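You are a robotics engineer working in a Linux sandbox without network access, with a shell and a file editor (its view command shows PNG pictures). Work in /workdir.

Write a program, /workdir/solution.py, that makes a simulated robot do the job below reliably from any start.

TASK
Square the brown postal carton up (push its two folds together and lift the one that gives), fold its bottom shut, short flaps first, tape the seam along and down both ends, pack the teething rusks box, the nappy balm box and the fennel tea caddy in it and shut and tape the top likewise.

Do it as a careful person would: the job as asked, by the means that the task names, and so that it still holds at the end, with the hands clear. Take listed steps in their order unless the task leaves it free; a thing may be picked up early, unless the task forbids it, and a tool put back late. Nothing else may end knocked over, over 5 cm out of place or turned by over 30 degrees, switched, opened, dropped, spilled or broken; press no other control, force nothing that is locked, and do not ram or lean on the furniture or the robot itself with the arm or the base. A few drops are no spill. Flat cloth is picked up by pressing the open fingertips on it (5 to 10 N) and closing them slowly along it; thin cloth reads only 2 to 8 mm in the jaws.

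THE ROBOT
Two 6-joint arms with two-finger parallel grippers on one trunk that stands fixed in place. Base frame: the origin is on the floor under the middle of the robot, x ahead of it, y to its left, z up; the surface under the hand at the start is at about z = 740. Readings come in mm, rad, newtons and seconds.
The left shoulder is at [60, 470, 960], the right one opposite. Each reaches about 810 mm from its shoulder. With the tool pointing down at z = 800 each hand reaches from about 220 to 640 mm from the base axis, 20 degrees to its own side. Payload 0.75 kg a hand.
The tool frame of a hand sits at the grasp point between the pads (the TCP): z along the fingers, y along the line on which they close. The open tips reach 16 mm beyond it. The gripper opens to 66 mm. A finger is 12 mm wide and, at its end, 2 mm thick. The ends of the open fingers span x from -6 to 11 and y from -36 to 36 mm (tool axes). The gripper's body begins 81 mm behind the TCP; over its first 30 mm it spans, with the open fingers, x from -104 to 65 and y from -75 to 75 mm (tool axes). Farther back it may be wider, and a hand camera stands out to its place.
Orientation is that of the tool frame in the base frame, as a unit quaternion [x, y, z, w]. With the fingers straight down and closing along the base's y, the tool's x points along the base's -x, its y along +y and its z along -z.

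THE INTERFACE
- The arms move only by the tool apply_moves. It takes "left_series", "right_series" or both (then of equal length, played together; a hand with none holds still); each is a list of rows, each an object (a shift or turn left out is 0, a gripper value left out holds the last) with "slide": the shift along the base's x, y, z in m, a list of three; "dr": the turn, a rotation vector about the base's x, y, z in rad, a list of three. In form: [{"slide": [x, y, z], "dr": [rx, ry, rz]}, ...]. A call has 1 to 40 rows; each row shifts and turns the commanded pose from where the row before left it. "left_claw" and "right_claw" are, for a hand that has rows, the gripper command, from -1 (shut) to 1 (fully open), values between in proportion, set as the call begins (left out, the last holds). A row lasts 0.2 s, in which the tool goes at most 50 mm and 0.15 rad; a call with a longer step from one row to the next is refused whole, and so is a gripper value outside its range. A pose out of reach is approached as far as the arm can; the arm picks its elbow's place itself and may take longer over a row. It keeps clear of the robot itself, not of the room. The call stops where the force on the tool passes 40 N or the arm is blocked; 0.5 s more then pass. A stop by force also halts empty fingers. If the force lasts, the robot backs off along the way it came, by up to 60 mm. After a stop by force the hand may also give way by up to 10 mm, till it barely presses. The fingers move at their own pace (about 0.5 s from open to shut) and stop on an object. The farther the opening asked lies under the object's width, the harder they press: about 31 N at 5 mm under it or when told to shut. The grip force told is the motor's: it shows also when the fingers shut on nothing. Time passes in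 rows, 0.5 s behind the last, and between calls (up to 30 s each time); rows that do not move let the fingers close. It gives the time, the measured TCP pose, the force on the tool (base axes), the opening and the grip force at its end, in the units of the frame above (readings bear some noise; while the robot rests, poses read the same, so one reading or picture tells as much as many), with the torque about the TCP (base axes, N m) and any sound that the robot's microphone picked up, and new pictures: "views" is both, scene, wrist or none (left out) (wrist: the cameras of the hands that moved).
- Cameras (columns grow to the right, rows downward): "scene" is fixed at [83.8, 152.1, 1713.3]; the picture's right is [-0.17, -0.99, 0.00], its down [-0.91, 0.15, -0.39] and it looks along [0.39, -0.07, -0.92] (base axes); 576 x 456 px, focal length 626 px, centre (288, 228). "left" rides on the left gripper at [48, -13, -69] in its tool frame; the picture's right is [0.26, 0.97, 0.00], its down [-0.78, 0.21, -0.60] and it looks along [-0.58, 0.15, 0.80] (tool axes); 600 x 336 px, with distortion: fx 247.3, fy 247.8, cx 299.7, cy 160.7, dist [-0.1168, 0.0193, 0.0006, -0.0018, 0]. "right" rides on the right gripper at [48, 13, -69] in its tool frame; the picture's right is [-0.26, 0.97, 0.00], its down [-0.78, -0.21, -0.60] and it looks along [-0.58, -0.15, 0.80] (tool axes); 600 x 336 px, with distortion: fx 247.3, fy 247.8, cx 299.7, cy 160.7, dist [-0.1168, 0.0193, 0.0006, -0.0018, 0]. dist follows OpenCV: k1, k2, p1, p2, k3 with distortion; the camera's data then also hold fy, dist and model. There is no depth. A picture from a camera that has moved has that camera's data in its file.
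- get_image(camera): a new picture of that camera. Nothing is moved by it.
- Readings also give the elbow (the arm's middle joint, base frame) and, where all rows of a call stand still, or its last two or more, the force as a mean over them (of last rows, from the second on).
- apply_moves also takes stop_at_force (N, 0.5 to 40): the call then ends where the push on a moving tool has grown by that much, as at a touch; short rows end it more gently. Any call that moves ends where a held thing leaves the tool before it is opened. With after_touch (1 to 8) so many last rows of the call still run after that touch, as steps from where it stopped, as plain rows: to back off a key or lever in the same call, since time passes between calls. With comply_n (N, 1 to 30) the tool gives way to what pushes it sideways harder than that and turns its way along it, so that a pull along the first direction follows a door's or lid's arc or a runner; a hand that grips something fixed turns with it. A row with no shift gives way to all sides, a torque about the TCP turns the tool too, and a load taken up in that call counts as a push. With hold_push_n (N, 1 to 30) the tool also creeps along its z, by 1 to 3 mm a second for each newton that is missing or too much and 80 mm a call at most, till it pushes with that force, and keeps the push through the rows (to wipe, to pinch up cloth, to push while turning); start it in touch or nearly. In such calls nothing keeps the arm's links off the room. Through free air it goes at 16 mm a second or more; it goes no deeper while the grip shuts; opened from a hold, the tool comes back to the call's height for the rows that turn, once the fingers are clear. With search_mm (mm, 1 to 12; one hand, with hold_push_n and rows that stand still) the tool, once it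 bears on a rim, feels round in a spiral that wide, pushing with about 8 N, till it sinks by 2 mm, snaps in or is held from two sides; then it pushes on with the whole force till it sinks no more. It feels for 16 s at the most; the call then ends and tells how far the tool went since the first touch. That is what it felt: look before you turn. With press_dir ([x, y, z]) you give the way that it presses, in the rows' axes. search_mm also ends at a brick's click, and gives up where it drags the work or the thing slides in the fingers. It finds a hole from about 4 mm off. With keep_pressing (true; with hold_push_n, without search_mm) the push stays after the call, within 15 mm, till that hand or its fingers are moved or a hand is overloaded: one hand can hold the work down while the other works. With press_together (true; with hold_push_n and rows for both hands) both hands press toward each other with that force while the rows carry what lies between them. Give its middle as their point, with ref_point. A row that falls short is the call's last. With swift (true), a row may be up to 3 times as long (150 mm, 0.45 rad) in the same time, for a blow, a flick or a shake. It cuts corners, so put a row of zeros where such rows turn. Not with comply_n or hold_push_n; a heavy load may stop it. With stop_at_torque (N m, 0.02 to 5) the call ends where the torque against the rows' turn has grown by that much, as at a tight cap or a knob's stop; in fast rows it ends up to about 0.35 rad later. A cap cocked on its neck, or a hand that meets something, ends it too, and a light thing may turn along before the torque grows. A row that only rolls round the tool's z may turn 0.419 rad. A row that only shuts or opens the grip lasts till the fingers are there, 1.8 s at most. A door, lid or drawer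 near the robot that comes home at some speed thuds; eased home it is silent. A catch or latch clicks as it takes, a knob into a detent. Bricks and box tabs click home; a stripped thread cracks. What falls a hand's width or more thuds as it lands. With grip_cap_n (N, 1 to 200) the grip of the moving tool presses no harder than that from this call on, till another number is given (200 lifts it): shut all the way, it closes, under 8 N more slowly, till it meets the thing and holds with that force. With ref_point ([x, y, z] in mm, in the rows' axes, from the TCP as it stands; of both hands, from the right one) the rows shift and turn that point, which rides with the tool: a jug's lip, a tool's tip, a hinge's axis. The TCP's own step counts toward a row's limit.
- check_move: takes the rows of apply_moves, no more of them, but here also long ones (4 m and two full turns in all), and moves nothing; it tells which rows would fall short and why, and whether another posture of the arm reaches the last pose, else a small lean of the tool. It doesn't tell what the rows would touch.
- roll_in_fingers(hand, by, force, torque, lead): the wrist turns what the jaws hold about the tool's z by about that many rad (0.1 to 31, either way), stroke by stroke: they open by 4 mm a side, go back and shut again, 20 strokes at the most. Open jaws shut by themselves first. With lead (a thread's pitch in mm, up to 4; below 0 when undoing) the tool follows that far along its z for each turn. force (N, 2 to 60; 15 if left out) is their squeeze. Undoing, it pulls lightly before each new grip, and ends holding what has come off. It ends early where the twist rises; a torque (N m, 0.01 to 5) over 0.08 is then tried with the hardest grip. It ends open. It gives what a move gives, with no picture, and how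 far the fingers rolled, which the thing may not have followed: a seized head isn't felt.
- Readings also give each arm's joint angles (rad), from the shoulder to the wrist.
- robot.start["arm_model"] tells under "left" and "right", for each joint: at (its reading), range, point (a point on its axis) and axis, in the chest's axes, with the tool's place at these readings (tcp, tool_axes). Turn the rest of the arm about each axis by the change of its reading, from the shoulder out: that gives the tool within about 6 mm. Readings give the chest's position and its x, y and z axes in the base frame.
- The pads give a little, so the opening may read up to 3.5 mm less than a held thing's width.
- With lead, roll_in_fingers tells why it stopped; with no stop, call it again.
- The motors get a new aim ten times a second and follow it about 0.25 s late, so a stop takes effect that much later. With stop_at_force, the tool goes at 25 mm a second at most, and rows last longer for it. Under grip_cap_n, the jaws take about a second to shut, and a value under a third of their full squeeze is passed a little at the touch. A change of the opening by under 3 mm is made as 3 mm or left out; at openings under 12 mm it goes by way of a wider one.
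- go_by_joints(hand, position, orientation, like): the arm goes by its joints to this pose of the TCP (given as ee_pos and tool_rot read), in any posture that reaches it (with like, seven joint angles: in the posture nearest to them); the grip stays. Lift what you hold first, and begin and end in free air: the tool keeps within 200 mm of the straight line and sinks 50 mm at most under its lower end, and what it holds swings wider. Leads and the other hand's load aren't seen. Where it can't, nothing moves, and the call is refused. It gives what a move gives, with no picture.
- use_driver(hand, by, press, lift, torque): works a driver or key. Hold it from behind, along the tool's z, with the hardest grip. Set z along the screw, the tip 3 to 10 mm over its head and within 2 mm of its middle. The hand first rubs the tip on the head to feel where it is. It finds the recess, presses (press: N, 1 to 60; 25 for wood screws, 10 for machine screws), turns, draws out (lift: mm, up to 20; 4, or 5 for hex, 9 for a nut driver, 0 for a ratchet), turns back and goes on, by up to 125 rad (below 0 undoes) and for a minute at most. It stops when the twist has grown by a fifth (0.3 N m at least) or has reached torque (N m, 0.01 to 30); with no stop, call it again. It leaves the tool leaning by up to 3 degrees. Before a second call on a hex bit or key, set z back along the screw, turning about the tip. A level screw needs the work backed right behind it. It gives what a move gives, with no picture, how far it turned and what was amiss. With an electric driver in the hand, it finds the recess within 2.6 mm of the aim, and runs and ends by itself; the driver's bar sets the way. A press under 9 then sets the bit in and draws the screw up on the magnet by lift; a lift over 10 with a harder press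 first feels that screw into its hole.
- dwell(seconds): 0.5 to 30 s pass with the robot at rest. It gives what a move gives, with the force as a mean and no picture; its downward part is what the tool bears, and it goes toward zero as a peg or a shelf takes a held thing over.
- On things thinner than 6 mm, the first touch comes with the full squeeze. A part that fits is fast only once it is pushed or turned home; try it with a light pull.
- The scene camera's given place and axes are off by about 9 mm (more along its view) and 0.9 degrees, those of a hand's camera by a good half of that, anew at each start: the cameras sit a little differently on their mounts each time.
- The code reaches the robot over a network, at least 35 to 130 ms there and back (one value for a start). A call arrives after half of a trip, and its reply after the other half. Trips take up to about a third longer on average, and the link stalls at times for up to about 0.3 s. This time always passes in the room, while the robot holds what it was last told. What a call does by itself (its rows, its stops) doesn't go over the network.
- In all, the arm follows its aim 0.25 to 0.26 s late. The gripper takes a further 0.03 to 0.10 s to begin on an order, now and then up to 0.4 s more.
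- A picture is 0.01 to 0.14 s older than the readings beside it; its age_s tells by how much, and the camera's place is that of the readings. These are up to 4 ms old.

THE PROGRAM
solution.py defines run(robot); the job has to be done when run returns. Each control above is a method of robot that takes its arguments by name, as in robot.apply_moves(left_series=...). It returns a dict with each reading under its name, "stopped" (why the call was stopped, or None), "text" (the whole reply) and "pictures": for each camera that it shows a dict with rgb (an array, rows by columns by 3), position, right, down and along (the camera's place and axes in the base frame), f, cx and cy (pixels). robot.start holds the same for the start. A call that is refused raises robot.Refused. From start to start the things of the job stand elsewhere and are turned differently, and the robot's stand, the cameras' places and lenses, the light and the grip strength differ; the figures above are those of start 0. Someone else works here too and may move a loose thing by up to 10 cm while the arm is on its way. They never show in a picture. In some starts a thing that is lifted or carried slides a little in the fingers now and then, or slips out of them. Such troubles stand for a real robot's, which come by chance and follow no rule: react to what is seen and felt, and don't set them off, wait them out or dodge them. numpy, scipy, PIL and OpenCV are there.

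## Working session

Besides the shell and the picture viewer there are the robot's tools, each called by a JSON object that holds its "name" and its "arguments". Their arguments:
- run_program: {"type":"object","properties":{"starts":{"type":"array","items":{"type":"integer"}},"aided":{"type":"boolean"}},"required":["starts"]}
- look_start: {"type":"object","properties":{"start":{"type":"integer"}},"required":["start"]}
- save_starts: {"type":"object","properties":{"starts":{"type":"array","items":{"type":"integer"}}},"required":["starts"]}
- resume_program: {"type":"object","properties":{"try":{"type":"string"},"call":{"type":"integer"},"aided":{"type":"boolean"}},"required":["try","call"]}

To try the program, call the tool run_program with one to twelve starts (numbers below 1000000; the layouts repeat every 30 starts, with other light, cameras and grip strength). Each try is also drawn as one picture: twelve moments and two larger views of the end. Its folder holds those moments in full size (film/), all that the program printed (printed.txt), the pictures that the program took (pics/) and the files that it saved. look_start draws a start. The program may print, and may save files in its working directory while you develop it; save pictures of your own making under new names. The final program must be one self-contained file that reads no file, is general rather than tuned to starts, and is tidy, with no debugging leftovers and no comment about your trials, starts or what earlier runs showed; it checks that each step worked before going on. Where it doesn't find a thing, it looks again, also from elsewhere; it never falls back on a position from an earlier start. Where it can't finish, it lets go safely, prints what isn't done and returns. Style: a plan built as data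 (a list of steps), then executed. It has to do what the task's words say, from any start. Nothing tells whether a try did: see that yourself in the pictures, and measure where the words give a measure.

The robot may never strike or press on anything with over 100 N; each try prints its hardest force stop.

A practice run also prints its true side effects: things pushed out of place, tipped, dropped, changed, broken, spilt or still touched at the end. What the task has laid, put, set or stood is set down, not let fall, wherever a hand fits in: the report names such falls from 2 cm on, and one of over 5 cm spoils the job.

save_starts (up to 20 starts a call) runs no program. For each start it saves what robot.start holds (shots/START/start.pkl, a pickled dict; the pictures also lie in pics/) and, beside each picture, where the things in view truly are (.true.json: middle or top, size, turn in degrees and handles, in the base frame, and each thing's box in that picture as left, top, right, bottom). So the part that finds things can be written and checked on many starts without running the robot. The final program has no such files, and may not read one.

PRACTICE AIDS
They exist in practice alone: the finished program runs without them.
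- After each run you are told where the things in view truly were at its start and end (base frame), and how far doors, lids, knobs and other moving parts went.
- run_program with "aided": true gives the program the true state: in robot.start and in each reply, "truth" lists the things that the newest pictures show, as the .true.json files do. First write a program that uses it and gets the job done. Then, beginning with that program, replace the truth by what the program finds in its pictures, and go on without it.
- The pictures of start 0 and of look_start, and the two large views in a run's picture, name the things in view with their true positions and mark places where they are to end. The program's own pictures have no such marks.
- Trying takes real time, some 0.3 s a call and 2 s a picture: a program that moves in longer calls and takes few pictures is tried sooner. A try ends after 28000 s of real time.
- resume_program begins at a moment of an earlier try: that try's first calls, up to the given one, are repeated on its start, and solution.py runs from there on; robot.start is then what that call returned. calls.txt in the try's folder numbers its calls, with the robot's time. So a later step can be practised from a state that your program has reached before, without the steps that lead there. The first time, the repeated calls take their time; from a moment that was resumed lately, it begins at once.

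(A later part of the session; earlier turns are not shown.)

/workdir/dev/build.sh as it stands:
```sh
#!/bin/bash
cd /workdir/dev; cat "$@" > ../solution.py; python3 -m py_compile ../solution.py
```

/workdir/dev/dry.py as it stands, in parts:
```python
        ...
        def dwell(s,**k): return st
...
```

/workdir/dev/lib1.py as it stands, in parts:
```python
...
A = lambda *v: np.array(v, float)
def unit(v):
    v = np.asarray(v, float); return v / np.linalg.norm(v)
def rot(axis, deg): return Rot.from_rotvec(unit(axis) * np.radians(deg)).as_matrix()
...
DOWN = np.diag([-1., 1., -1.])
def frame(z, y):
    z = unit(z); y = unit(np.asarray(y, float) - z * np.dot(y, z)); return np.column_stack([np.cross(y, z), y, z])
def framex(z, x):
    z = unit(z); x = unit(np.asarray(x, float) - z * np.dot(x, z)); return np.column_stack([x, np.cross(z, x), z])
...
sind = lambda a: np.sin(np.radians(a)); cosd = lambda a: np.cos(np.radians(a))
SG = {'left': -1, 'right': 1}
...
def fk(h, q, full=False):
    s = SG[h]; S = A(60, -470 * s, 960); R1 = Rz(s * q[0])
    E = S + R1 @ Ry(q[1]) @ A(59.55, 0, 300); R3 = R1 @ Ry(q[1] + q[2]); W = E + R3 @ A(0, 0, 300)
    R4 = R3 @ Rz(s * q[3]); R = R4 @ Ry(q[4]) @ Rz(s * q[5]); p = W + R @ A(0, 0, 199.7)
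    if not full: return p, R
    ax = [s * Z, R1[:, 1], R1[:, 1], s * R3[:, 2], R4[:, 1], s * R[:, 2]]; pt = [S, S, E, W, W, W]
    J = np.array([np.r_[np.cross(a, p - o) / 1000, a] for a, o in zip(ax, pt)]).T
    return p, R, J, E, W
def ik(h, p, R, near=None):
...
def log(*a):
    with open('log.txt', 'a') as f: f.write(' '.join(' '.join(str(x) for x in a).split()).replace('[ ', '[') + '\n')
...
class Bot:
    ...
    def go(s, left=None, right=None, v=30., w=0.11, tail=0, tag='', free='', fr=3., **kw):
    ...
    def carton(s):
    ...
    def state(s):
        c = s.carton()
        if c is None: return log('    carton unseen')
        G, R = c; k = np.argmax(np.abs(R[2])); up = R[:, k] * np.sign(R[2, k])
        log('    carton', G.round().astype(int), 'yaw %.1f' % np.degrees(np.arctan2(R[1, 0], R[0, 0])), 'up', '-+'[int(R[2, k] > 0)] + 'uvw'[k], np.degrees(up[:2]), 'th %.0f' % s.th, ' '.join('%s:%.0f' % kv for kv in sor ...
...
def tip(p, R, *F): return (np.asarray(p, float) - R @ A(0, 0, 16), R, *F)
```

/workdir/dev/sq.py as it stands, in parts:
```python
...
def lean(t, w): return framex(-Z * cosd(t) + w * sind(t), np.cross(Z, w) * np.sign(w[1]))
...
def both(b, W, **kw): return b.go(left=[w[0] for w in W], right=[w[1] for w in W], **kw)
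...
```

{"name": "resume_program", "arguments": {"try": "runs/035_start5", "call": 42, "aided": true}}

```text
start 5: the program ran to its end; ended at 224 s after 14 calls; force stops 2, the hardest at 40 N; side effects: parcel back bottom is still touched; parcel front bottom is still touched; picture: runs/036_start5/film.png
truly, at the start (base frame, mm): brown postal carton middle [446.0, 0.0, 742.0], turned -89.0 degrees; teething rusks box middle [556.0, 310.0, 779.0], turned -95.0 degrees; brown postal carton inside top [401.0, -1.0, 828.0], turned -89.0 degrees; nappy balm box middle [382.0, 325.0, 761.0], turned -91.0 degrees; fennel tea caddy middle [469.0, 317.0, 780.0], turned -95.0 degrees; brown postal carton front bottom flap middle [352.0, -2.0, 742.0], turned to 0.0 degrees (shut 90.0, open 0.0); brown postal carton left bottom flap middle [355.0, 33.0, 749.0], turned to 0.0 degrees (shut 90.0, open 0.0); brown postal carton back bottom flap middle [356.0, -172.0, 752.0], turned to 0.0 degrees (shut 90.0, open 0.0); brown postal carton left wall middle [445.0, 35.0, 749.0], turned to 2.0 degrees (shut 90.0, open 0.0); brown postal carton back wall middle [450.0, -170.0, 752.0], turned to 178.0 degrees (shut 90.0, open 0.0); brown postal carton left top flap middle [535.0, 38.0, 749.0], turned to 0.0 degrees (shut 90.0, open 0.0); brown postal carton front top flap middle [540.0, 3.0, 742.0], turned to 0.0 degrees (shut 90.0, open 0.0); brown postal carton back top flap middle [544.0, -167.0, 752.0], turned to 0.0 degrees (shut 90.0, open 0.0); cream goods tray middle [471.0, 317.0, 747.0], turned -95.0 degrees
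truly, at the end (base frame, mm): brown postal carton middle [464.0, -123.0, 876.0], turned -8.0 degrees; teething rusks box middle [556.0, 310.0, 779.0], turned -95.0 degrees; brown postal carton inside top [475.0, -37.0, 921.0], turned -8.0 degrees; nappy balm box middle [382.0, 325.0, 761.0], turned -91.0 degrees; fennel tea caddy middle [469.0, 317.0, 780.0], turned -95.0 degrees; brown postal carton back bottom flap middle [487.0, 46.0, 970.0], turned to 3.3 degrees (shut 90.0, open 0.0); brown postal carton front bottom flap middle [464.0, -121.0, 970.0], turned to 3.8 degrees (shut 90.0, open 0.0); brown postal carton back wall middle [487.0, 49.0, 876.0], turned to 90.2 degrees (shut 90.0, open 0.0); brown postal carton right bottom flap middle [563.0, -49.0, 950.0], turned to 51.6 degrees (shut 90.0, open 0.0); brown postal carton left bottom flap middle [390.0, -26.0, 948.0], turned to 55.0 degrees (shut 90.0, open 0.0); brown postal carton right wall middle [596.0, -54.0, 876.0], turned to 89.8 degrees (shut 90.0, open 0.0); brown postal carton left wall middle [355.0, -21.0, 876.0], turned to 89.8 degrees (shut 90.0, open 0.0); brown postal carton back top flap middle [487.0, 47.0, 783.0], turned to 2.3 degrees (shut 90.0, open 0.0); brown postal carton front top flap middle [464.0, -124.0, 783.0], turned to -1.2 degrees (shut 90.0, open 0.0); brown postal carton right top flap middle [596.0, -54.0, 787.0], turned to 0.0 degrees (shut 90.0, open 0.0); brown postal carton left top flap middle [355.0, -21.0, 787.0], turned to -0.0 degrees (shut 90.0, open 0.0)
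truly, parts that move: brown postal carton front bottom flap turns from 90 (shut) to 0 (open) degrees: 0 at the start, -1.4 to 3.9 on the way, 3.8 at the end; brown postal carton left bottom flap turns from 90 (shut) to 0 (open) degrees: 0 at the start, 0 to 93.2 on the way, 55 at the end; brown postal carton back bottom flap turns from 90 (shut) to 0 (open) degrees: 0 at the start, -1.4 to 3.7 on the way, 3.3 at the end; brown postal carton left wall turns from 90 (shut) to 0 (open) degrees: 2 at the start, 2 to 89.8 on the way, 89.8 at the end; brown postal carton back wall turns from 90 (shut) to 0 (open) degrees: 178 at the start, 90.2 to 178 on the way, 90.2 at the end; brown postal carton left top flap turns from 90 (shut) to 0 (open) degrees: 0 at the start, 0 to 0 on the way, -0 at the end; brown postal carton front top flap turns from 90 (shut) to 0 (open) degrees: 0 at the start, -1.2 to 2.2 on the way, -1.2 at the end; brown postal carton back top flap turns from 90 (shut) to 0 (open) degrees: 0 at the start, -0.3 to 2.3 on the way, 2.3 at the end
```

```bash
cd /workdir; dev/L | cut -c1-330; dev/S scene 8 4 0.9 60,40,500,420
```

```text
1 l [429 74 1049] e [-1.8 3.1 5.2] 0.3 F [-11 8 -4]
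1 r [327 -334 1064] e [-3.2 -3.6 3.6] 0.3 F [1 1 -5]
2 l [429 48 1002] e [-1. 1.6 1.7] 0.1 F [1 0 5]
3 l [429 46 1002] e [-1.2 0.3 1.4] 0.5 F [3 -2 7]
carton [340 -21 876] yaw -92.3 up -v [0.1 -0. ] th 88 lb:55 rb:52
4 l [351 40 1004] e [-1. 1.2 1.4] 0.6 F [-4 12 -2]
carton [426 -44 881] yaw -2.9 up -v [-1.5 -1.1] th 88 lb:55 rb:52
5 l [351 39 1004] e [-0.8 1. 1.5] 0.4 F [-3 7 -2]
6 l [380 152 1079] e [-0.1 1.6 -1.1] 0.4 F [6 -4 2]
carton [427 -43 876] yaw -2.7 up -v [0.1 -0. ] th 88 lb:55 rb:52
7 l [431 80 1053] e [-1.3 0.5 3. ] 0.2 F [-10 8 -2]
7 r [422 -168 1050] e [1.3 -1.9 -0.2] 0.3 F [-7 -5 -2]
8 l [432 78 1000] e [-0.9 -0.9 -0. ] 0.5 F [1 0 3]
8 r [421 -166 1001] e [0.1 0.1 0.9] 0.1 F [1 0 3]
9 l [435 52 1003] e [4.2 4.1 0.1] 0.7 F [-9 9 -2]
9 r [425 -138 1002] e [2.9 -3.3 -0.6] 0.3 F [-8 -7 0]
carton [430 -43 876] yaw -3.8 up -v [-0. -0.] th 88 bb:2 fb:2 lb:55 rb:52
10 l [448 50 1001] e [17.3 18.7 2.5] 1.9 F [-11 18 3]
10 r [436 -134 1001] e [12.9 -15.8 2.6] 1.8 F [-10 -15 2]
carton [440 -42 876] yaw -5.3 up -v [-0. -0.] th 90 bb:4 fb:4 lb:55 rb:52
11 l [463 52 994] e [33.5 34.2 4.8] 3.8 F [-10 23 5]
11 r [448 -132 994] e [23.9 -28.3 4.3] 3.3 F [-10 -22 7]
carton [451 -40 876] yaw -5.8 up -v [0. 0.] th 90 bb:4 fb:4 lb:55 rb:52
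12 l [476 53 994] e [46.9 47.3 16.8] 5.5 F [-12 32 14]
12 r [458 -131 994] e [33.3 -39.5 16.1] 4.8 F [-14 -29 16]
carton [462 -39 876] yaw -6.8 up -v [0. -0.] th 90 bb:4 fb:4 lb:55 rb:52
STOP stopped in row 3 (left hand): the force on the tool passed its limit at 40 N (the readings are from after the stop); the commanded pose is now the measured one
13 l [483 54 994] e [54.7 57.6 31.4] 6.5 F [11 -6 6]
13 r [462 -132 995] e [37.4 -48.8 31.5] 5.8 F [-1 -1 0]
carton [469 -39 876] yaw -7.6 up -v [-0. 0.] th 90 bb:3 fb:4 lb:55 rb:52
STOP stopped in row 16 (right hand): the force on the tool passed its limit at 40 N (the readings are from after the stop); the commanded pose is now the measured one
14 l [489 57 995] e [61.1 66.2 52.7] 7.9 F [-5 3 0]
14 r [468 -130 995] e [42.5 -52.7 52.8] 7.4 F [-5 -3 0]
carton [475 -37 876] yaw -7.7 up -v [0. 0.] th 90 bb:3 bt:2 fb:4 lb:55 rb:52
```

View /workdir/pics/a.png

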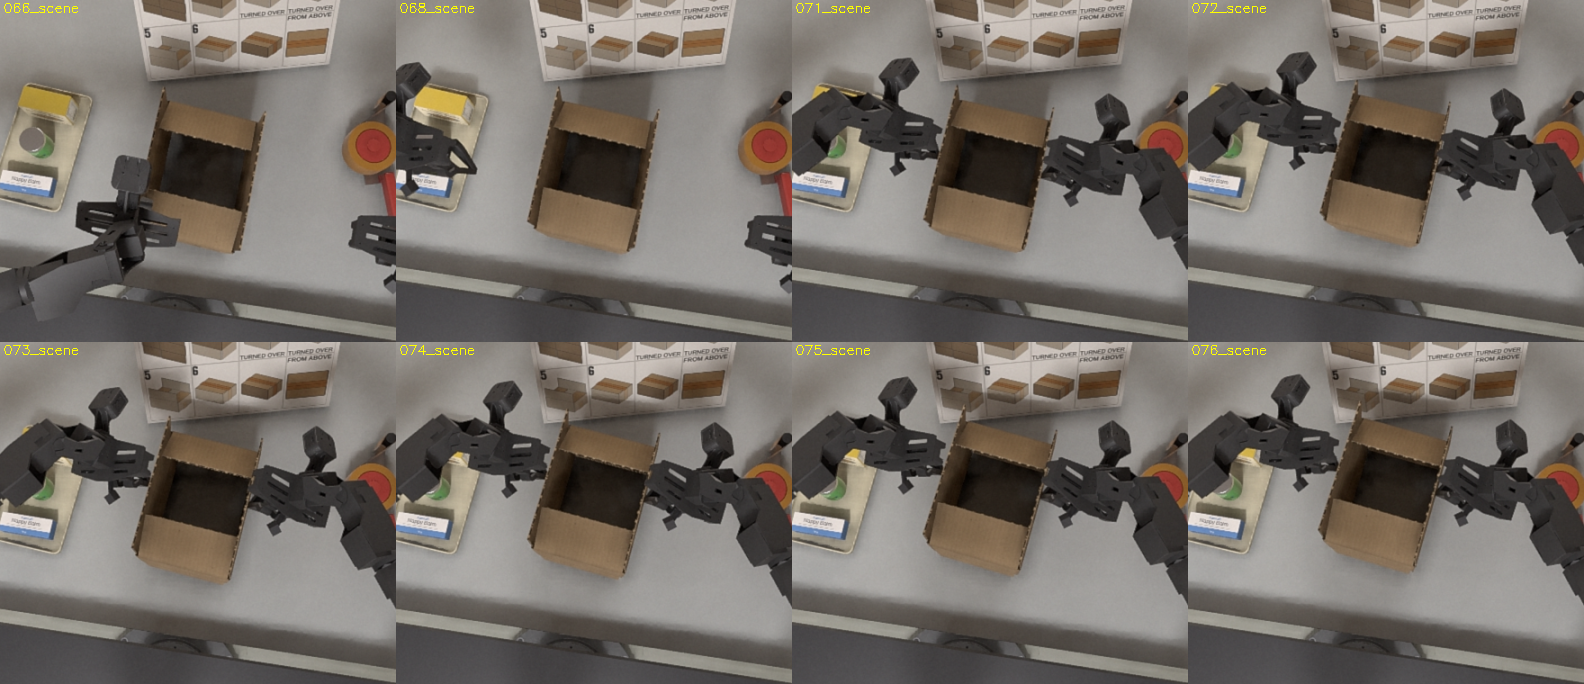

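```bash
cd /workdir
cat > dev/m.py <<'E'
def upright(b, ref=X):
    G, R = b.carton(); n = unit(R[:, 0] * A(1, 1, 0)); n = n * np.sign(n @ ref); return G, np.column_stack([n, np.cross(Z, n), Z])
def run(robot):
    b = Bot(robot); b.quiet = 1
    G, K = upright(b, -Y); u = K[:, 0]; H = G + 47 * Z - 12 * K[:, 1]
    def arc(a, s, r=68):
        return tip(H + s * u * (121.75 - r * sind(a) + 6 * cosd(a) * (a < 90)) + Z * (r * cosd(a) + 2), lean(np.interp(a, [0, 90, 125, 150], [35, 30, 25, 8]), -s * u))
    two = lambda As, **kw: b.go(left=[arc(a, -1) for a in As], right=[arc(a, 1) for a in As], **kw)
    for top, hold in ((100, 0), (100, 0), (100, 1), (100, 1), (100, 2), (100, 4), (100, 8), (100, 16)):
        two(np.arange(60, top + 1, 10), v=12, tail=1); b.state()
        for k in range(hold): b.r.dwell(seconds=30)
        two(np.arange(top, 29, -15), v=12, tail=1); log(hold); b.state()
    for k in range(4): b.r.dwell(seconds=30)
    two([20], views='scene'); b.state()
E
dev/build.sh lib1.py sq.py gun.py st.py m.py
```

```text
(no output)
```

{"name": "resume_program", "arguments": {"try": "runs/035_start5", "call": 39, "aided": true}}

```text
start 5: the program ran to its end; ended at 1293 s after 53 calls; force stops 0; side effects: none; picture: runs/037_start5/film.png
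truly, at the start (base frame, mm): brown postal carton middle [446.0, 0.0, 742.0], turned -89.0 degrees; teething rusks box middle [556.0, 310.0, 779.0], turned -95.0 degrees; brown postal carton inside top [401.0, -1.0, 828.0], turned -89.0 degrees; nappy balm box middle [382.0, 325.0, 761.0], turned -91.0 degrees; fennel tea caddy middle [469.0, 317.0, 780.0], turned -95.0 degrees; brown postal carton front bottom flap middle [352.0, -2.0, 742.0], turned to 0.0 degrees (shut 90.0, open 0.0); brown postal carton left bottom flap middle [355.0, 33.0, 749.0], turned to 0.0 degrees (shut 90.0, open 0.0); brown postal carton back bottom flap middle [356.0, -172.0, 752.0], turned to 0.0 degrees (shut 90.0, open 0.0); brown postal carton left wall middle [445.0, 35.0, 749.0], turned to 2.0 degrees (shut 90.0, open 0.0); brown postal carton back wall middle [450.0, -170.0, 752.0], turned to 178.0 degrees (shut 90.0, open 0.0); brown postal carton left top flap middle [535.0, 38.0, 749.0], turned to 0.0 degrees (shut 90.0, open 0.0); brown postal carton front top flap middle [540.0, 3.0, 742.0], turned to 0.0 degrees (shut 90.0, open 0.0); brown postal carton back top flap middle [544.0, -167.0, 752.0], turned to 0.0 degrees (shut 90.0, open 0.0); cream goods tray middle [471.0, 317.0, 747.0], turned -95.0 degrees
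truly, at the end (base frame, mm): brown postal carton middle [258.0, -17.0, 876.0], turned -90.0 degrees; teething rusks box middle [556.0, 310.0, 779.0], turned -95.0 degrees; brown postal carton inside top [345.0, -17.0, 921.0], turned -90.0 degrees; nappy balm box middle [382.0, 325.0, 761.0], turned -91.0 degrees; fennel tea caddy middle [469.0, 317.0, 780.0], turned -95.0 degrees; brown postal carton left bottom flap middle [343.0, 65.0, 946.0], turned to 58.9 degrees (shut 90.0, open 0.0); brown postal carton right bottom flap middle [346.0, -106.0, 947.0], turned to 56.6 degrees (shut 90.0, open 0.0); brown postal carton left wall middle [345.0, 102.0, 876.0], turned to 87.7 degrees (shut 90.0, open 0.0); brown postal carton right wall middle [345.0, -142.0, 876.0], turned to 87.7 degrees (shut 90.0, open 0.0); brown postal carton front bottom flap middle [257.0, -17.0, 970.0], turned to -0.6 degrees (shut 90.0, open 0.0); brown postal carton back bottom flap middle [431.0, -24.0, 970.0], turned to -0.1 degrees (shut 90.0, open 0.0); brown postal carton back wall middle [431.0, -24.0, 876.0], turned to 92.3 degrees (shut 90.0, open 0.0); brown postal carton left top flap middle [345.0, 102.0, 787.0], turned to -0.0 degrees (shut 90.0, open 0.0); brown postal carton right top flap middle [344.0, -142.0, 787.0], turned to 0.0 degrees (shut 90.0, open 0.0); brown postal carton front top flap middle [259.0, -17.0, 783.0], turned to 1.2 degrees (shut 90.0, open 0.0); brown postal carton back top flap middle [431.0, -24.0, 783.0], turned to 0.4 degrees (shut 90.0, open 0.0)
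truly, parts that move: brown postal carton front bottom flap turns from 90 (shut) to 0 (open) degrees: 0 at the start, -1.5 to 0 on the way, -0.6 at the end; brown postal carton left bottom flap turns from 90 (shut) to 0 (open) degrees: 0 at the start, 0 to 99 on the way, 58.9 at the end; brown postal carton back bottom flap turns from 90 (shut) to 0 (open) degrees: 0 at the start, -1.4 to 0 on the way, -0.1 at the end; brown postal carton left wall turns from 90 (shut) to 0 (open) degrees: 2 at the start, 2 to 87.8 on the way, 87.7 at the end; brown postal carton back wall turns from 90 (shut) to 0 (open) degrees: 178 at the start, 92.2 to 178 on the way, 92.3 at the end; brown postal carton left top flap turns from 90 (shut) to 0 (open) degrees: 0 at the start, 0 to 0 on the way, -0 at the end; brown postal carton front top flap turns from 90 (shut) to 0 (open) degrees: 0 at the start, 0 to 2.1 on the way, 1.2 at the end; brown postal carton back top flap turns from 90 (shut) to 0 (open) degrees: 0 at the start, -0.3 to 1.4 on the way, 0.4 at the end
```

```bash
cd /workdir; dev/L | cut -c1-330
```

```text
carton [344 -23 876] yaw -91.3 up -v [-0. -0.] th 88 lb:95 rb:93
0
carton [343 -22 876] yaw -91.3 up -v [-0. 0.] th 88 ft:2 lb:50 rb:48
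carton [344 -22 876] yaw -91.2 up -v [0. -0.] th 88 ft:2 lb:95 rb:92
0
carton [344 -22 876] yaw -90.9 up -v [-0. -0.] th 88 ft:2 lb:52 rb:50
carton [345 -22 876] yaw -90.9 up -v [0. -0.] th 88 lb:95 rb:94
1
carton [344 -22 876] yaw -90.9 up -v [-0. 0.] th 88 ft:2 lb:59 rb:56
carton [344 -22 876] yaw -90.9 up -v [-0. -0.] th 88 lb:95 rb:93
1
carton [344 -21 876] yaw -90.8 up -v [0. -0.] th 87 ft:2 lb:59 rb:56
carton [344 -22 876] yaw -90.7 up -v [-0. 0.] th 88 lb:94 rb:93
2
carton [344 -22 876] yaw -90.7 up -v [0. -0.] th 88 lb:59 rb:56
carton [344 -22 876] yaw -90.7 up -v [0. -0.] th 88 lb:96 rb:93
4
carton [344 -21 876] yaw -90.3 up -v [-0. 0.] th 88 lb:59 rb:56
carton [344 -21 876] yaw -90.3 up -v [0. 0.] th 88 lb:96 rb:93
8
carton [344 -21 876] yaw -90.3 up -v [0. -0.] th 88 lb:59 rb:56
carton [344 -21 876] yaw -90.2 up -v [-0. -0.] th 88 lb:95 rb:94
16
carton [345 -20 876] yaw -90.1 up -v [0. -0.] th 88 lb:59 rb:57
carton [345 -20 876] yaw -90.1 up -v [-0. 0.] th 88 lb:59 rb:57
```

```bash
cd /workdir
cat > dev/geo.py <<'E'
# offline clearance model (dev only)
def _box(x, y, d, n=6):
    g = np.array(np.meshgrid(*[np.linspace(a, b, max(2, int(abs(b - a) / n) + 1)) for a, b in (x, y, d)], indexing='ij')).reshape(3, -1).T
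    m = np.any([np.isclose(g[:, i], v) for i, r in enumerate((x, y, d)) for v in r], 0); g = g[m]; g[:, 2] = 16 - g[:, 2]; return g
def handpts(h, w):
    f = np.vstack([_box((-6 - 24 * min(1, d / 68), 6 + 24 * min(1, d / 68)), (w / 2, w / 2 + 3 + 25 * min(1, d / 68)), (d, d + .1)) for d in range(0, 95, 5)]); f = np.r_[f, f * A(1, -1, 1)]
    return dict(tip=f[f[:, 2] > -5], fin=f[f[:, 2] <= -5], rail=_box((-35, 22), (-76, 76), (95, 125)), body=_box((-35, 25), (-35, 35), (125, 230), 10), cube=_box((45, 68), (13 * SG[h] - 12, 13 * SG[h] + 12), (88, 112)), d405=_box((-104, -35), (-21, 21), (105, 165)))
def panels(H, K, an):
    """H: centre at the short hinge level; an: near, far, left, right flap angles."""
    P = {}
    for nm, o, half, ax, a, dz in (('near', -X, 121.75, 82, an[0], 0), ('far', X, 121.75, 82, an[1], 0), ('left', Y, 86.75, 120, an[2], 3.5), ('right', -Y, 86.75, 120, an[3], 3.5)):
        e = np.cross(Z, o); d = Z * cosd(a) - o * sind(a); c = o * half + dz * Z
        P[nm + 'F'] = (H + K @ (c + 43 * d), K @ np.column_stack([e, d, np.cross(e, d)]), A(ax, 43, 1.75))
        P[nm + 'W'] = (H + K @ (c - 92 * Z), K @ np.column_stack([e, Z, o]), A(ax + 3, 92, 1.75))
    P['slab'] = (A(-100, 0, 783), np.eye(3), A(260, 600, 50)); P['table'] = (A(600, 0, 690), np.eye(3), A(400, 900, 50))
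    return P
def clear(h, p, R, w, P, lim=15):
    out = []
    for k, pts in handpts(h, w).items():
        W = p + pts @ R.T
        for nm, (c, B, s) in P.items():
            d = np.linalg.norm(np.maximum(np.abs((W - c) @ B) - s, 0), axis=1).min()
            if d < lim and not (k == 'tip' and nm[-1] == 'F'): out.append('%s-%s:%d' % (k, nm, d))
    return ' '.join(out)
def armpts(h, p, R, w):
    q = ik(h, p, R); W = np.vstack([p + v[::3] @ R.T for v in handpts(h, w).values()])
    if q is not None:
        E, Wr = fk(h, q, True)[3:]; a = unit(E - Wr); B = frame(a, np.cross(a, Z + .01 * X))
        W = np.r_[W, [Wr + t * a + 32 * B @ A(np.cos(k), np.sin(k), 0) for t in range(-20, 300, 20) for k in range(6)]]
    return W
def apart(l, r, wl=0, wr=0):
    from scipy.spatial import cKDTree
    return cKDTree(armpts('left', *l[:2], wl)).query(armpts('right', *r[:2], wr))[0].min()
def info(h, p, R, near=None):
    D = np.linalg.norm(p - R @ A(0, 0, 199.7) - A(60, -470 * SG[h], 960)); q = ik(h, p, R, near)
    return 'D%d q%s' % (D, None if q is None else np.degrees(q[3:]).round().astype(int))
E
cat > /tmp/r2.py <<'E'
exec(open('/workdir/dev/lib1.py').read()); exec(open('/workdir/dev/geo.py').read())
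K=np.eye(3)
def tool(fw,left,roll=0):
    z=unit(A(np.tan(np.radians(fw)),np.tan(np.radians(left)),-1)); return framex(z,-X)@rot(Z,roll)
for H in (A(400,-30,923.5),A(400,10,837.5)):
  print(H)
  for a,fw,lf,dl in ((-15,15,35,0),(20,15,35,0),(45,15,25,0),(70,15,15,0),(90,15,8,0),(120,20,0,0),(140,22,0,0),(152,25,0,0)):
    r=70; 
    pr=tip(H+A(121.75-r*sind(a)+6*cosd(a),dl,r*cosd(a)+2),tool(fw,lf))
    an=min(a,94); pl=tip(H+A(-121.75+58*sind(an),30,58*cosd(an)+6),tool(65,0))
    P=panels(H,K,(an,a,-25,-25))
    print(a,info('right',*pr),clear('right',*pr,0,P),'|',info('left',*pl),clear('left',*pl,0,P),'| %d'%apart(pl,pr))
E
python3 /tmp/r2.py
```

```text
[400.  -30.  923.5]
-15 D580 q[21 64 36] fin-farF:1 | D484 q[-67  80 111] fin-nearF:8 | 213
20 D548 q[22 56 35] fin-farF:0 | D485 q[-69  76 110]  | 147
45 D546 q[ 9 59 44] fin-farF:4 | D485 q[110 -73 -70]  | 104
70 D551 q[-1 65 51] fin-farF:12 | D483 q[109 -71 -67] fin-nearF:11 | 73
90 D558 q[-7 69 53]  | D480 q[108 -70 -65] fin-nearF:1 fin-nearW:5 | 60
120 D562 q[-17  70  58]  | D480 q[108 -70 -64] fin-nearF:0 fin-nearW:1 | 32
140 D562 q[-19  67  59] cube-nearF:14 | D480 q[108 -70 -64] fin-nearF:0 fin-nearW:1 | 34
152 D560 q[-22  64  60] fin-farF:14 rail-leftF:13 rail-rightF:13 | D480 q[108 -70 -64] fin-nearF:0 fin-nearW:1 | 36
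[400.   10.  837.5]
-15 D580 q[22 54 35] fin-farF:1 | D431 q[109 -73 -52] fin-nearF:8 | 213
20 D548 q[22 45 35] fin-farF:0 | D433 q[106 -70 -53]  | 147
45 D548 q[ 8 50 46] fin-farF:4 | D434 q[104 -67 -52]  | 104
70 D557 q[-3 57 54] fin-farF:12 | D436 q[102 -66 -50] fin-nearF:11 | 73
90 D569 q[-8 63 57]  | D438 q[100 -65 -47] fin-nearF:1 fin-nearW:5 | 60
120 D581 q[-18  68  61]  | D438 q[100 -65 -47] fin-nearF:0 fin-nearW:1 | 32
140 D583 q[-20  65  62] cube-nearF:14 | D438 q[100 -65 -47] fin-nearF:0 fin-nearW:1 | 34
152 D584 q[-23  63  64] fin-farF:14 rail-leftF:13 rail-rightF:13 | D438 q[100 -65 -47] fin-nearF:0 fin-nearW:1 | 36
```

```bash
cd /workdir; cat > dev/fo.py <<'E'
def upright(b, ref=X):
    G, R = b.carton(); n = unit(R[:, 0] * A(1, 1, 0)); n = n * np.sign(n @ ref); return G, np.column_stack([n, np.cross(Z, n), Z])
def tool(fw, left, roll=0): return framex(A(np.tan(np.radians(fw)), np.tan(np.radians(left)), -1), -X) @ rot(Z, roll)
def site(b):
    G, K = upright(b); H = G + 47 * Z
    return lambda n, l, z, R, *F: tip(H + K @ A(n, l, z), K @ R, *[K @ A(*f) for f in F])
def spread(b):
    at = site(b); two = lambda W, **kw: b.go(left=[at(n, l, z, tool(45, -t)) for n, l, z, t in W], right=[at(n, -l, z, tool(45, t)) for n, l, z, t in W], **kw)
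    two([(0, 97, 125, 10)], left_claw=1, right_claw=1, free='lr', tail=1)
    two([(0, 97, 65, 10), (0, 125, 65, 14), (0, 150, 56, 20), (0, 168, 44, 25)], v=10, tail=1); b.state()
    two([(0, 150, 56, 20), (0, 140, 125, 20)], v=15, tail=1, views='scene'); b.state()
def shorts(b, top=152):
    at = site(b)
    def far(a, r=70): return at(121.75 - r * sind(a) + 6 * max(0, cosd(a)), 0, r * cosd(a) + 2, tool(np.interp(a, [90, 152], [15, 25]), np.interp(a, [20, 45, 70, 90, 120], [35, 25, 15, 8, 0])))
    def near(a, r=58): a = min(a, 94); return at(-121.75 + r * sind(a) - 5 * cosd(a), 30 * max(0, sind(a)), r * cosd(a) + 6, tool(65, 0))
    two = lambda As, **kw: b.go(left=[near(a) for a in As], right=[far(a) for a in As], **kw)
    b.go(left=[at(-150, 140, 120, tool(55, -10)), at(-160, 0, 70, tool(65, 0))], right=[at(145, -60, 120, tool(20, 42)), at(150, 0, 100, tool(20, 42))], left_claw=-1, right_claw=-1, free='lr', tail=1)
    two([-18], v=10, tail=1, free='lr')
    two([0, 20, 45], v=6, tail=1, views='scene'); b.state()
    two([60, 75, 94], v=6, tail=1, views='scene'); b.state()
    b.go(left=(*near(94), -6 * Z), tail=1); b.state()
    b.go(right=[far(a) for a in np.linspace(105, top, 5)], v=6, tail=1, views='scene'); b.state()
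    b.r.dwell(seconds=15)
    b.go(right=[far(a) for a in np.linspace(140, 70, 6)] + [at(40, -60, 130, tool(20, 40))], v=12, tail=1, views='scene'); b.state()
def longs(b):
    at = site(b)
    def right(a, r=62): return at(10, -(86.75 - r * sind(a) + 5 * cosd(a)), r * cosd(a) + 6, tool(0, 45))
    def left(a, r=53): return at(-65, 86.75 - r * sind(a) - 34, r * cosd(a) + 8, tool(65, 0))
    b.go(right=[at(10, -170, 120, tool(0, 45)), right(-50)], tail=1, free='r')
    for As in ([-30, -10, 10], [30, 50], [70, 90]):
        b.go(right=[right(a) for a in As], v=6, tail=1, views='scene'); b.state()
    b.go(right=(*right(90), -6 * Z), tail=1); b.state()
    b.go(left=[at(-90, 30, 25, tool(65, 0)), at(-150, 30, 45, tool(65, 0)), at(-150, 105, 45, tool(65, 0))], v=15, tail=1, free='l', views='scene'); b.state()
    b.go(left=[at(-150, 105, 45, tool(65, 0)), at(-65, 105, 45, tool(65, 0))], left_claw=1, v=10, tail=1); b.state()
    for As in ([-20, 0, 20], [40, 60], [75, 90]):
        b.go(left=[left(a) for a in As], v=6, tail=1, views='scene'); b.state()
    b.go(left=(*left(90), -8 * Z), tail=1); b.state()
    b.go(right=[at(10, -60, 60, tool(0, 45)), (A(380, -330, 1000), DOWN)], right_claw=1, tail=1, views='scene', free='r'); b.state()
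E
cat > dev/m.py <<'E'
def run(robot):
    b = Bot(robot)
    spread(b); shorts(b); longs(b)
E
dev/build.sh lib1.py sq.py gun.py st.py fo.py m.py; python3 dev/dry.py 036 48 v | head -5;  python3 dev/dry.py 036 48
```

```text
1 l [420 56 1059] e [0. 0. 0.] 0.0 F [6 -4 2]
1 r [411 -142 1059] e [0. 0. 0.] 0.0 F [1 2 -1]
2 l [424 130 978] e [0. 0. 0.] 0.0 F [6 -4 2]
2 r [408 -216 978] e [0. 0. 0.] 0.0 F [1 2 -1]
3 l [423 101 1059] e [0. 0. 0.] 0.0 F [6 -4 2]
```

{"name": "resume_program", "arguments": {"try": "runs/032_start5", "call": 36, "aided": true}}

```text
start 5: the program ran to its end; ended at 229 s after 23 calls; force stops 1, the hardest at 40 N; side effects: parcel left bottom is still touched; parcel back bottom is still touched; picture: runs/038_start5/film.png
truly, at the start (base frame, mm): brown postal carton middle [446.0, 0.0, 742.0], turned -89.0 degrees; teething rusks box middle [556.0, 310.0, 779.0], turned -95.0 degrees; brown postal carton inside top [401.0, -1.0, 828.0], turned -89.0 degrees; nappy balm box middle [382.0, 325.0, 761.0], turned -91.0 degrees; fennel tea caddy middle [469.0, 317.0, 780.0], turned -95.0 degrees; brown postal carton front bottom flap middle [352.0, -2.0, 742.0], turned to 0.0 degrees (shut 90.0, open 0.0); brown postal carton left bottom flap middle [355.0, 33.0, 749.0], turned to 0.0 degrees (shut 90.0, open 0.0); brown postal carton back bottom flap middle [356.0, -172.0, 752.0], turned to 0.0 degrees (shut 90.0, open 0.0); brown postal carton left wall middle [445.0, 35.0, 749.0], turned to 2.0 degrees (shut 90.0, open 0.0); brown postal carton back wall middle [450.0, -170.0, 752.0], turned to 178.0 degrees (shut 90.0, open 0.0); brown postal carton left top flap middle [535.0, 38.0, 749.0], turned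 to 0.0 degrees (shut 90.0, open 0.0); brown postal carton front top flap middle [540.0, 3.0, 742.0], turned to 0.0 degrees (shut 90.0, open 0.0); brown postal carton back top flap middle [544.0, -167.0, 752.0], turned to 0.0 degrees (shut 90.0, open 0.0); cream goods tray middle [471.0, 317.0, 747.0], turned -95.0 degrees
truly, at the end (base frame, mm): brown postal carton middle [326.0, -213.0, 876.0], turned 56.0 degrees; teething rusks box middle [556.0, 310.0, 779.0], turned -95.0 degrees; nappy balm box middle [382.0, 325.0, 761.0], turned -91.0 degrees; fennel tea caddy middle [469.0, 317.0, 780.0], turned -95.0 degrees; brown postal carton back bottom flap middle [347.0, -36.0, 967.0], turned to -20.0 degrees (shut 90.0, open 0.0); brown postal carton right bottom flap middle [407.0, -28.0, 966.0], turned to 5.5 degrees (shut 90.0, open 0.0); brown postal carton back wall middle [360.0, -45.0, 876.0], turned to 159.1 degrees (shut 90.0, open 0.0); brown postal carton front bottom flap middle [334.0, -218.0, 969.0], turned to -13.9 degrees (shut 90.0, open 0.0); brown postal carton right wall middle [411.0, -29.0, 876.0], turned to 20.9 degrees (shut 90.0, open 0.0); brown postal carton left bottom flap middle [278.0, -229.0, 966.0], turned to 5.5 degrees (shut 90.0, open 0.0); brown postal carton left wall middle [274.0, -228.0, 876.0], turned to 20.9 degrees (shut 90.0, open 0.0); brown postal carton back top flap middle [357.0, -43.0, 783.0], turned to -4.7 degrees (shut 90.0, open 0.0); brown postal carton right top flap middle [413.0, -30.0, 787.0], turned to -1.1 degrees (shut 90.0, open 0.0); brown postal carton front top flap middle [325.0, -212.0, 783.0], turned to 1.2 degrees (shut 90.0, open 0.0); brown postal carton left top flap middle [275.0, -228.0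, 786.0], turned to -0.1 degrees (shut 90.0, open 0.0); red tape gun middle [534.0, -415.0, 769.0], turned 15.0 degrees
truly, parts that move: brown postal carton front bottom flap turns from 90 (shut) to 0 (open) degrees: 0 at the start, -43.9 to 0 on the way, -13.9 at the end; brown postal carton left bottom flap turns from 90 (shut) to 0 (open) degrees: 0 at the start, -1.3 to 16.6 on the way, 5.5 at the end; brown postal carton back bottom flap turns from 90 (shut) to 0 (open) degrees: 0 at the start, -29.5 to 0 on the way, -20 at the end; brown postal carton left wall turns from 90 (shut) to 0 (open) degrees: 2 at the start, 2 to 92.8 on the way, 20.9 at the end; brown postal carton back wall turns from 90 (shut) to 0 (open) degrees: 178 at the start, 87.2 to 178 on the way, 159.1 at the end; brown postal carton left top flap turns from 90 (shut) to 0 (open) degrees: 0 at the start, -0.1 to 0 on the way, -0.1 at the end; brown postal carton front top flap turns from 90 (shut) to 0 (open) degrees: 0 at the start, -1.4 to 1.2 on the way, 1.2 at the end; brown postal carton back top flap turns from 90 (shut) to 0 (open) degrees: 0 at the start, -4.7 to 3.5 on the way, -4.7 at the end
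```

```bash
cd /workdir; dev/L | cut -c1-330; dev/S scene 12 4 0.9 60,40,500,420
```

```text
1 l [410 44 1061] e [-3.2 2.5 1.4] 0.4 F [-6 9 -1]
1 r [402 -157 1061] e [-3.4 -0.8 1.2] 0.3 F [-4 -7 -3]
2 l [403 97 981] e [-13.8 -18.2 2.6] 2.5 F [4 -15 1]
2 r [397 -215 982] e [-5.8 15.1 4.5] 2.4 F [4 12 1]
carton [409 -52 876] yaw -3.0 up -v [0. 0.] th 93 bb:-30 fb:-44
3 l [417 87 1056] e [1.7 1. -3.5] 0.5 F [2 -1 -5]
3 r [405 -203 1059] e [0.8 -1.5 0. ] 0.3 F [1 0 -6]
carton [418 -34 876] yaw -3.9 up -v [-0. -0.] th 90 bb:-11 bt:2 fb:-19
4 l [244 -21 1002] e [0.3 1.4 1.4] 0.2 F [0 11 -2]
4 r [563 -55 1039] e [0.2 0. 4. ] 0.4 F [-15 -11 -4]
5 l [260 -23 992] e [0.9 0.9 0.8] 0.4 F [0 -1 3]
5 r [563 -54 1006] e [0.2 -0.7 1.2] 0.5 F [-13 -8 -3]
6 l [307 -15 977] e [-13.5 -7.9 0.1] 1.7 F [-3 -8 2]
6 r [498 -52 988] e [8.4 -6.4 -1. ] 1.4 F [11 8 4]
carton [385 -65 876] yaw 11.6 up -v [-0. 0.] th 45 bb:-11 fb:-19 lb:4 rb:10
7 l [328 -15 956] e [-13.7 -15.5 23.6] 3.8 F [-6 -1 17]
7 r [476 -48 939] e [10.3 -7.9 3. ] 1.4 F [-9 -15 -1]
carton [381 -33 876] yaw 15.7 up -v [-0. -0.] th 19 bb:-15 fb:-19 lb:11 rb:10
8 l [328 -15 952] e [-14.6 -15.4 20. ] 3.5 F [-3 -8 27]
carton [380 -32 876] yaw 16.0 up -v [-0.1 0.3] th 19 bb:-17 fb:-19 lb:11 rb:9
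STOP stopped in row 13 (right hand): the force on the tool passed its limit at 40 N (the readings are from after the stop); the commanded pose is now the measured one
9 r [482 -26 942] e [-17.5 14.1 63.7] 4.0 F [4 4 4]
carton [382 -20 877] yaw 17.9 up -v [-0.2 0.6] th 15 bb:-18 bt:4 fb:-19 lb:17 rb:16 rt:-2
10 r [449 -105 1076] e [0.2 1.9 10.9] 1.4 F [10 7 3]
carton [406 -57 878] yaw 13.6 up -v [-0.8 0.5] th 43 bb:-18 fb:-14 lb:11 rb:6
11 r [448 -197 996] e [-2.4 2.6 13.6] 1.2 F [2 0 3]
12 r [439 -145 1006] e [1.3 -0.4 3.2] 0.6 F [-8 -5 -1]
carton [408 -57 877] yaw 13.6 up -v [-0.5 0.4] th 44 bb:-18 fb:-14 lb:10 rb:6
13 r [433 -109 986] e [4.3 -1.9 4. ] 0.9 F [0 -3 3]
carton [404 -38 876] yaw 22.7 up -v [-0. -0.] th 35 bb:-16 bt:2 fb:-12 lb:9 rb:6
14 r [428 -90 946] e [3.2 -0.5 4.1] 0.8 F [3 0 4]
carton [401 -33 876] yaw 24.4 up -v [0. -0.] th 31 bb:-17 fb:-14 lb:9 rb:6
15 r [424 -95 931] e [-0.6 -5.2 -10.8] 1.9 F [2 1 4]
carton [401 -33 876] yaw 24.4 up -v [0. -0.] th 31 bb:-17 fb:-14 lb:9 rb:6
16 l [211 -11 1012] e [-10.3 -17.3 35.4] 5.6 F [-1 -14 0]
carton [305 -25 876] yaw 38.6 up -v [-0.1 0.1] th 53 bb:-12 fb:-14 lb:5 rb:6
17 l [301 20 988] e [-2.8 -6.2 11.3] 1.2 F [1 -15 -3]
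carton [354 -54 876] yaw 35.8 up -v [-0. -0.] th 44 bb:-14 fb:-15 lb:5 rb:6
18 l [320 -45 1006] e [-0.8 -3. 16.6] 1.5 F [-3 18 0]
carton [347 -96 876] yaw 55.3 up -v [-0. -0.] th 34 bb:-10 fb:-8 lb:4 rb:6
19 l [328 -72 988] e [0.7 -2.7 22. ] 2.4 F [-4 20 2]
carton [344 -120 876] yaw 55.6 up -v [0. -0.] th 25 bb:-14 bt:-2 fb:-9 lb:6 rb:6
20 l [332 -80 973] e [2.8 -3.9 33.5] 4.6 F [-3 11 10]
carton [342 -128 876] yaw 56.1 up -v [-0. 0.] th 22 bb:-18 bt:-3 fb:-9 lb:6 rb:6
21 l [329 -80 968] e [0.2 -4.4 28. ] 7.1 F [0 -1 24]
carton [343 -129 876] yaw 56.3 up -v [-0.3 0.2] th 21 bb:-20 bt:-4 fb:-10 lb:6 rb:6
22 r [382 -329 1004] e [1.8 0.9 3.6] 0.6 F [10 4 0]
carton [343 -129 876] yaw 56.3 up -v [-0.1 0.1] th 21 bb:-20 bt:-5 fb:-14 lb:6 rb:6
```

View /workdir/pics/a.png

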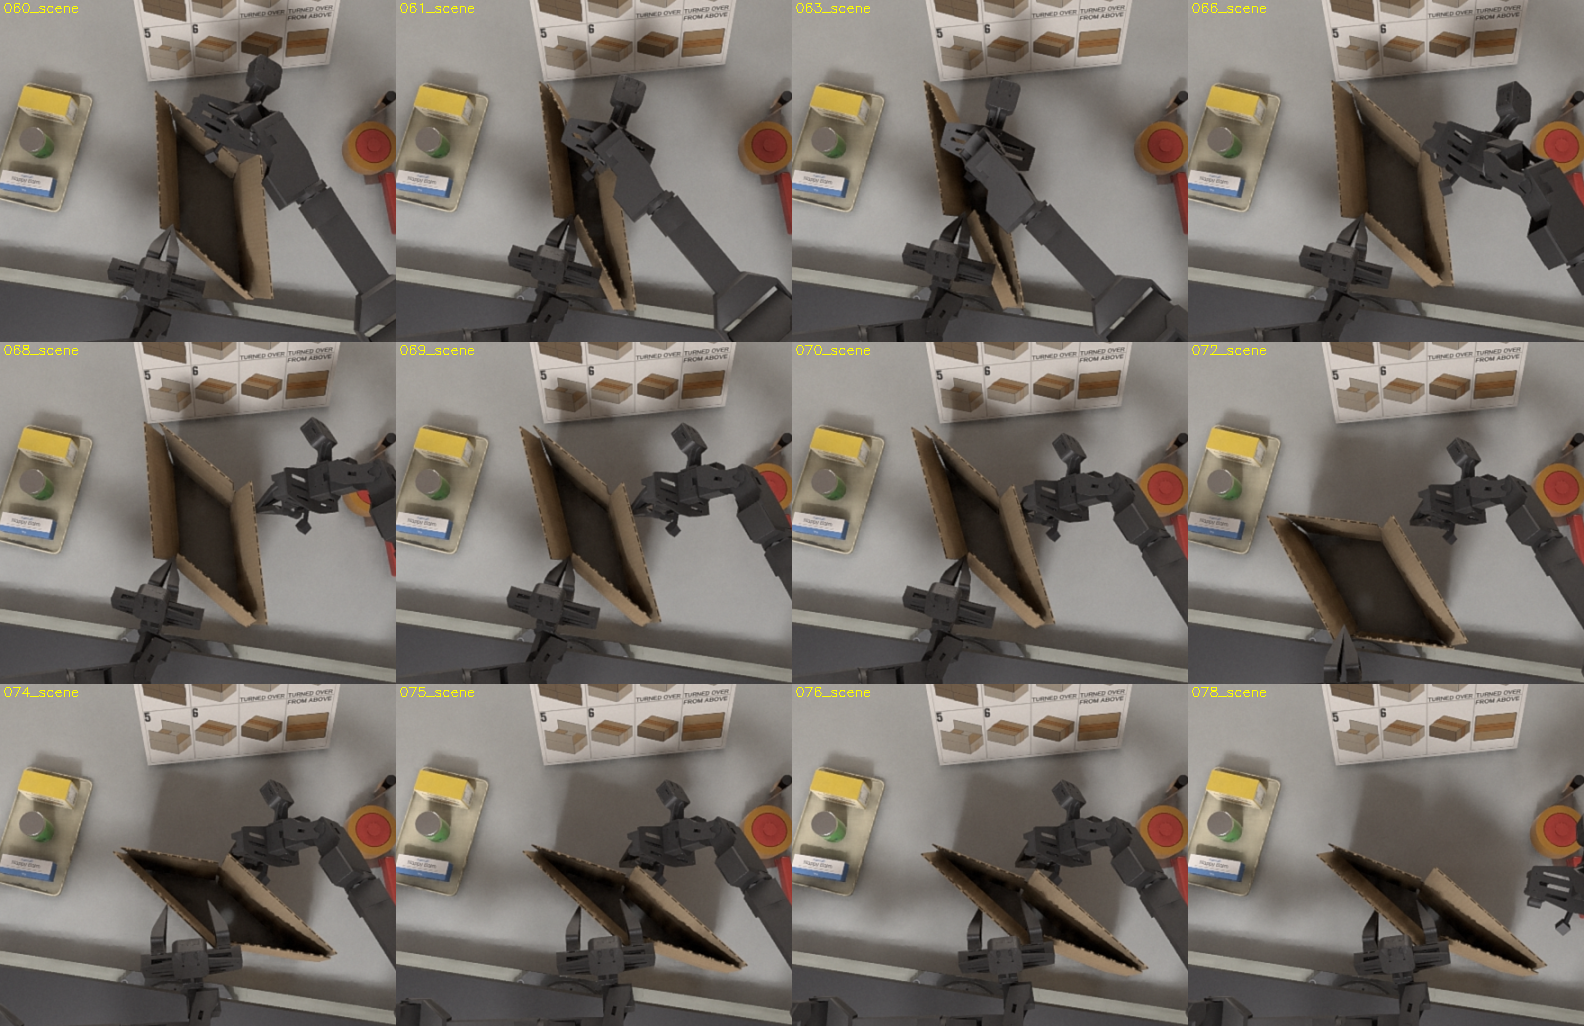

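```bash
cd /workdir
python3 - <<'E'
s=open('/workdir/dev/fo.py').read()
i=s.index("def spread"); 
s=s[:i]+'''def spread(b):
    at = site(b); two = lambda W, **kw: b.go(left=[at(n, l, z, tool(45, -t), (0, F, 0)) for n, l, z, t, F in W], right=[at(n, -l, z, tool(45, t), (0, -F, 0)) for n, l, z, t, F in W], **kw)
    two([(0, 97, 135, 10, 0)], left_claw=1, right_claw=1, free='lr', tail=1)
    two([(0, 97, 68, 10, 0), (0, 122, 68, 14, 0), (0, 150, 60, 20, 4), (0, 172, 45, 25, 5)], v=10, tail=1); b.state()
    two([(0, 145, 62, 20, 0), (0, 135, 135, 20, 0)], v=15, tail=1, views='scene'); b.state()
def shorts(b, top=152):
    at = site(b)
    def far(a, r=70): return at(121.75 - r * sind(a) + 6 * max(0, cosd(a)), 0, r * cosd(a) + 2, tool(np.interp(a, [90, 152], [15, 25]), np.interp(a, [20, 45, 70, 90], [35, 15, 8, 0])))
    def near(a, r=62): a = min(a, 94); return at(-121.75 + r * sind(a) - 5 * cosd(a), 0, r * cosd(a) + 6, tool(65, 0))
    two = lambda As, **kw: b.go(left=[near(a) for a in As], right=[far(a) for a in As], **kw)
    b.go(left=[at(-150, 140, 130, tool(55, -10)), at(-120, 0, 85, tool(65, 0))], right=[at(90, 0, 100, tool(15, 25))], left_claw=-1, right_claw=-1, free='lr', tail=1)
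    two([35], v=10, tail=1, free='lr')
    two([50, 70], v=6, tail=1, views='scene'); b.state()
    two([82, 94], v=6, tail=1, views='scene'); b.state()
    b.go(left=(*near(94), -10 * Z), tail=1); b.state()
    b.go(right=[far(a) for a in np.linspace(105, top, 5)], v=6, tail=1, views='scene'); b.state()
    b.r.dwell(seconds=10)
    b.go(right=[far(a) for a in np.linspace(140, 70, 6)] + [at(40, -60, 130, tool(20, 40))], v=12, tail=1, views='scene'); b.state()
def longs(b):
    at = site(b)
    def right(a, r=72): return at(-20, -(86.75 - r * sind(a) + 5 * cosd(a)), r * cosd(a) + 6, tool(0, 45))
    def left(a, r=60): return at(-65, 86.75 - r * sind(a) - 34, r * cosd(a) + 8, tool(65, 0))
    b.go(right=[at(-20, -180, 120, tool(0, 45)), at(-20, -170, 55, tool(0, 45))], tail=1, free='r')
    for As in ([-30, -10, 10], [30, 50]):
        b.go(right=[right(a) for a in As], v=6, tail=1, views='scene'); b.state()
    b.go(left=[at(-62, 0, 10, tool(65, 0)), at(-150, 10, 45, tool(65, 0)), at(-150, 100, 55, tool(65, 0))], v=15, tail=1, free='l', views='scene'); b.state()
    b.go(left=[at(-150, 100, 55, tool(65, 0)), at(-65, 100, 55, tool(65, 0))], left_claw=1, v=10, tail=1); b.state()
    b.go(right=[right(70), right(90, 55)], v=6, tail=1); b.go(right=(*right(90, 55), -10 * Z), tail=1); b.state()
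    for As in ([-20, 0, 20], [40, 60]):
        b.go(left=[left(a) for a in As], v=6, tail=1, views='scene'); b.state()
    b.go(left=[left(75, 56), left(90, 53)], v=6, tail=1); b.go(left=(*left(90, 53), -10 * Z), tail=1); b.state()
    b.go(right=[at(10, -60, 60, tool(0, 45)), (A(380, -330, 1000), DOWN)], right_claw=1, tail=1, views='scene', free='r'); b.state()
'''
open('/workdir/dev/fo.py','w').write(s)
E
dev/build.sh lib1.py sq.py gun.py st.py fo.py m.py; python3 dev/dry.py 036 48
```

```text
(no output)
```

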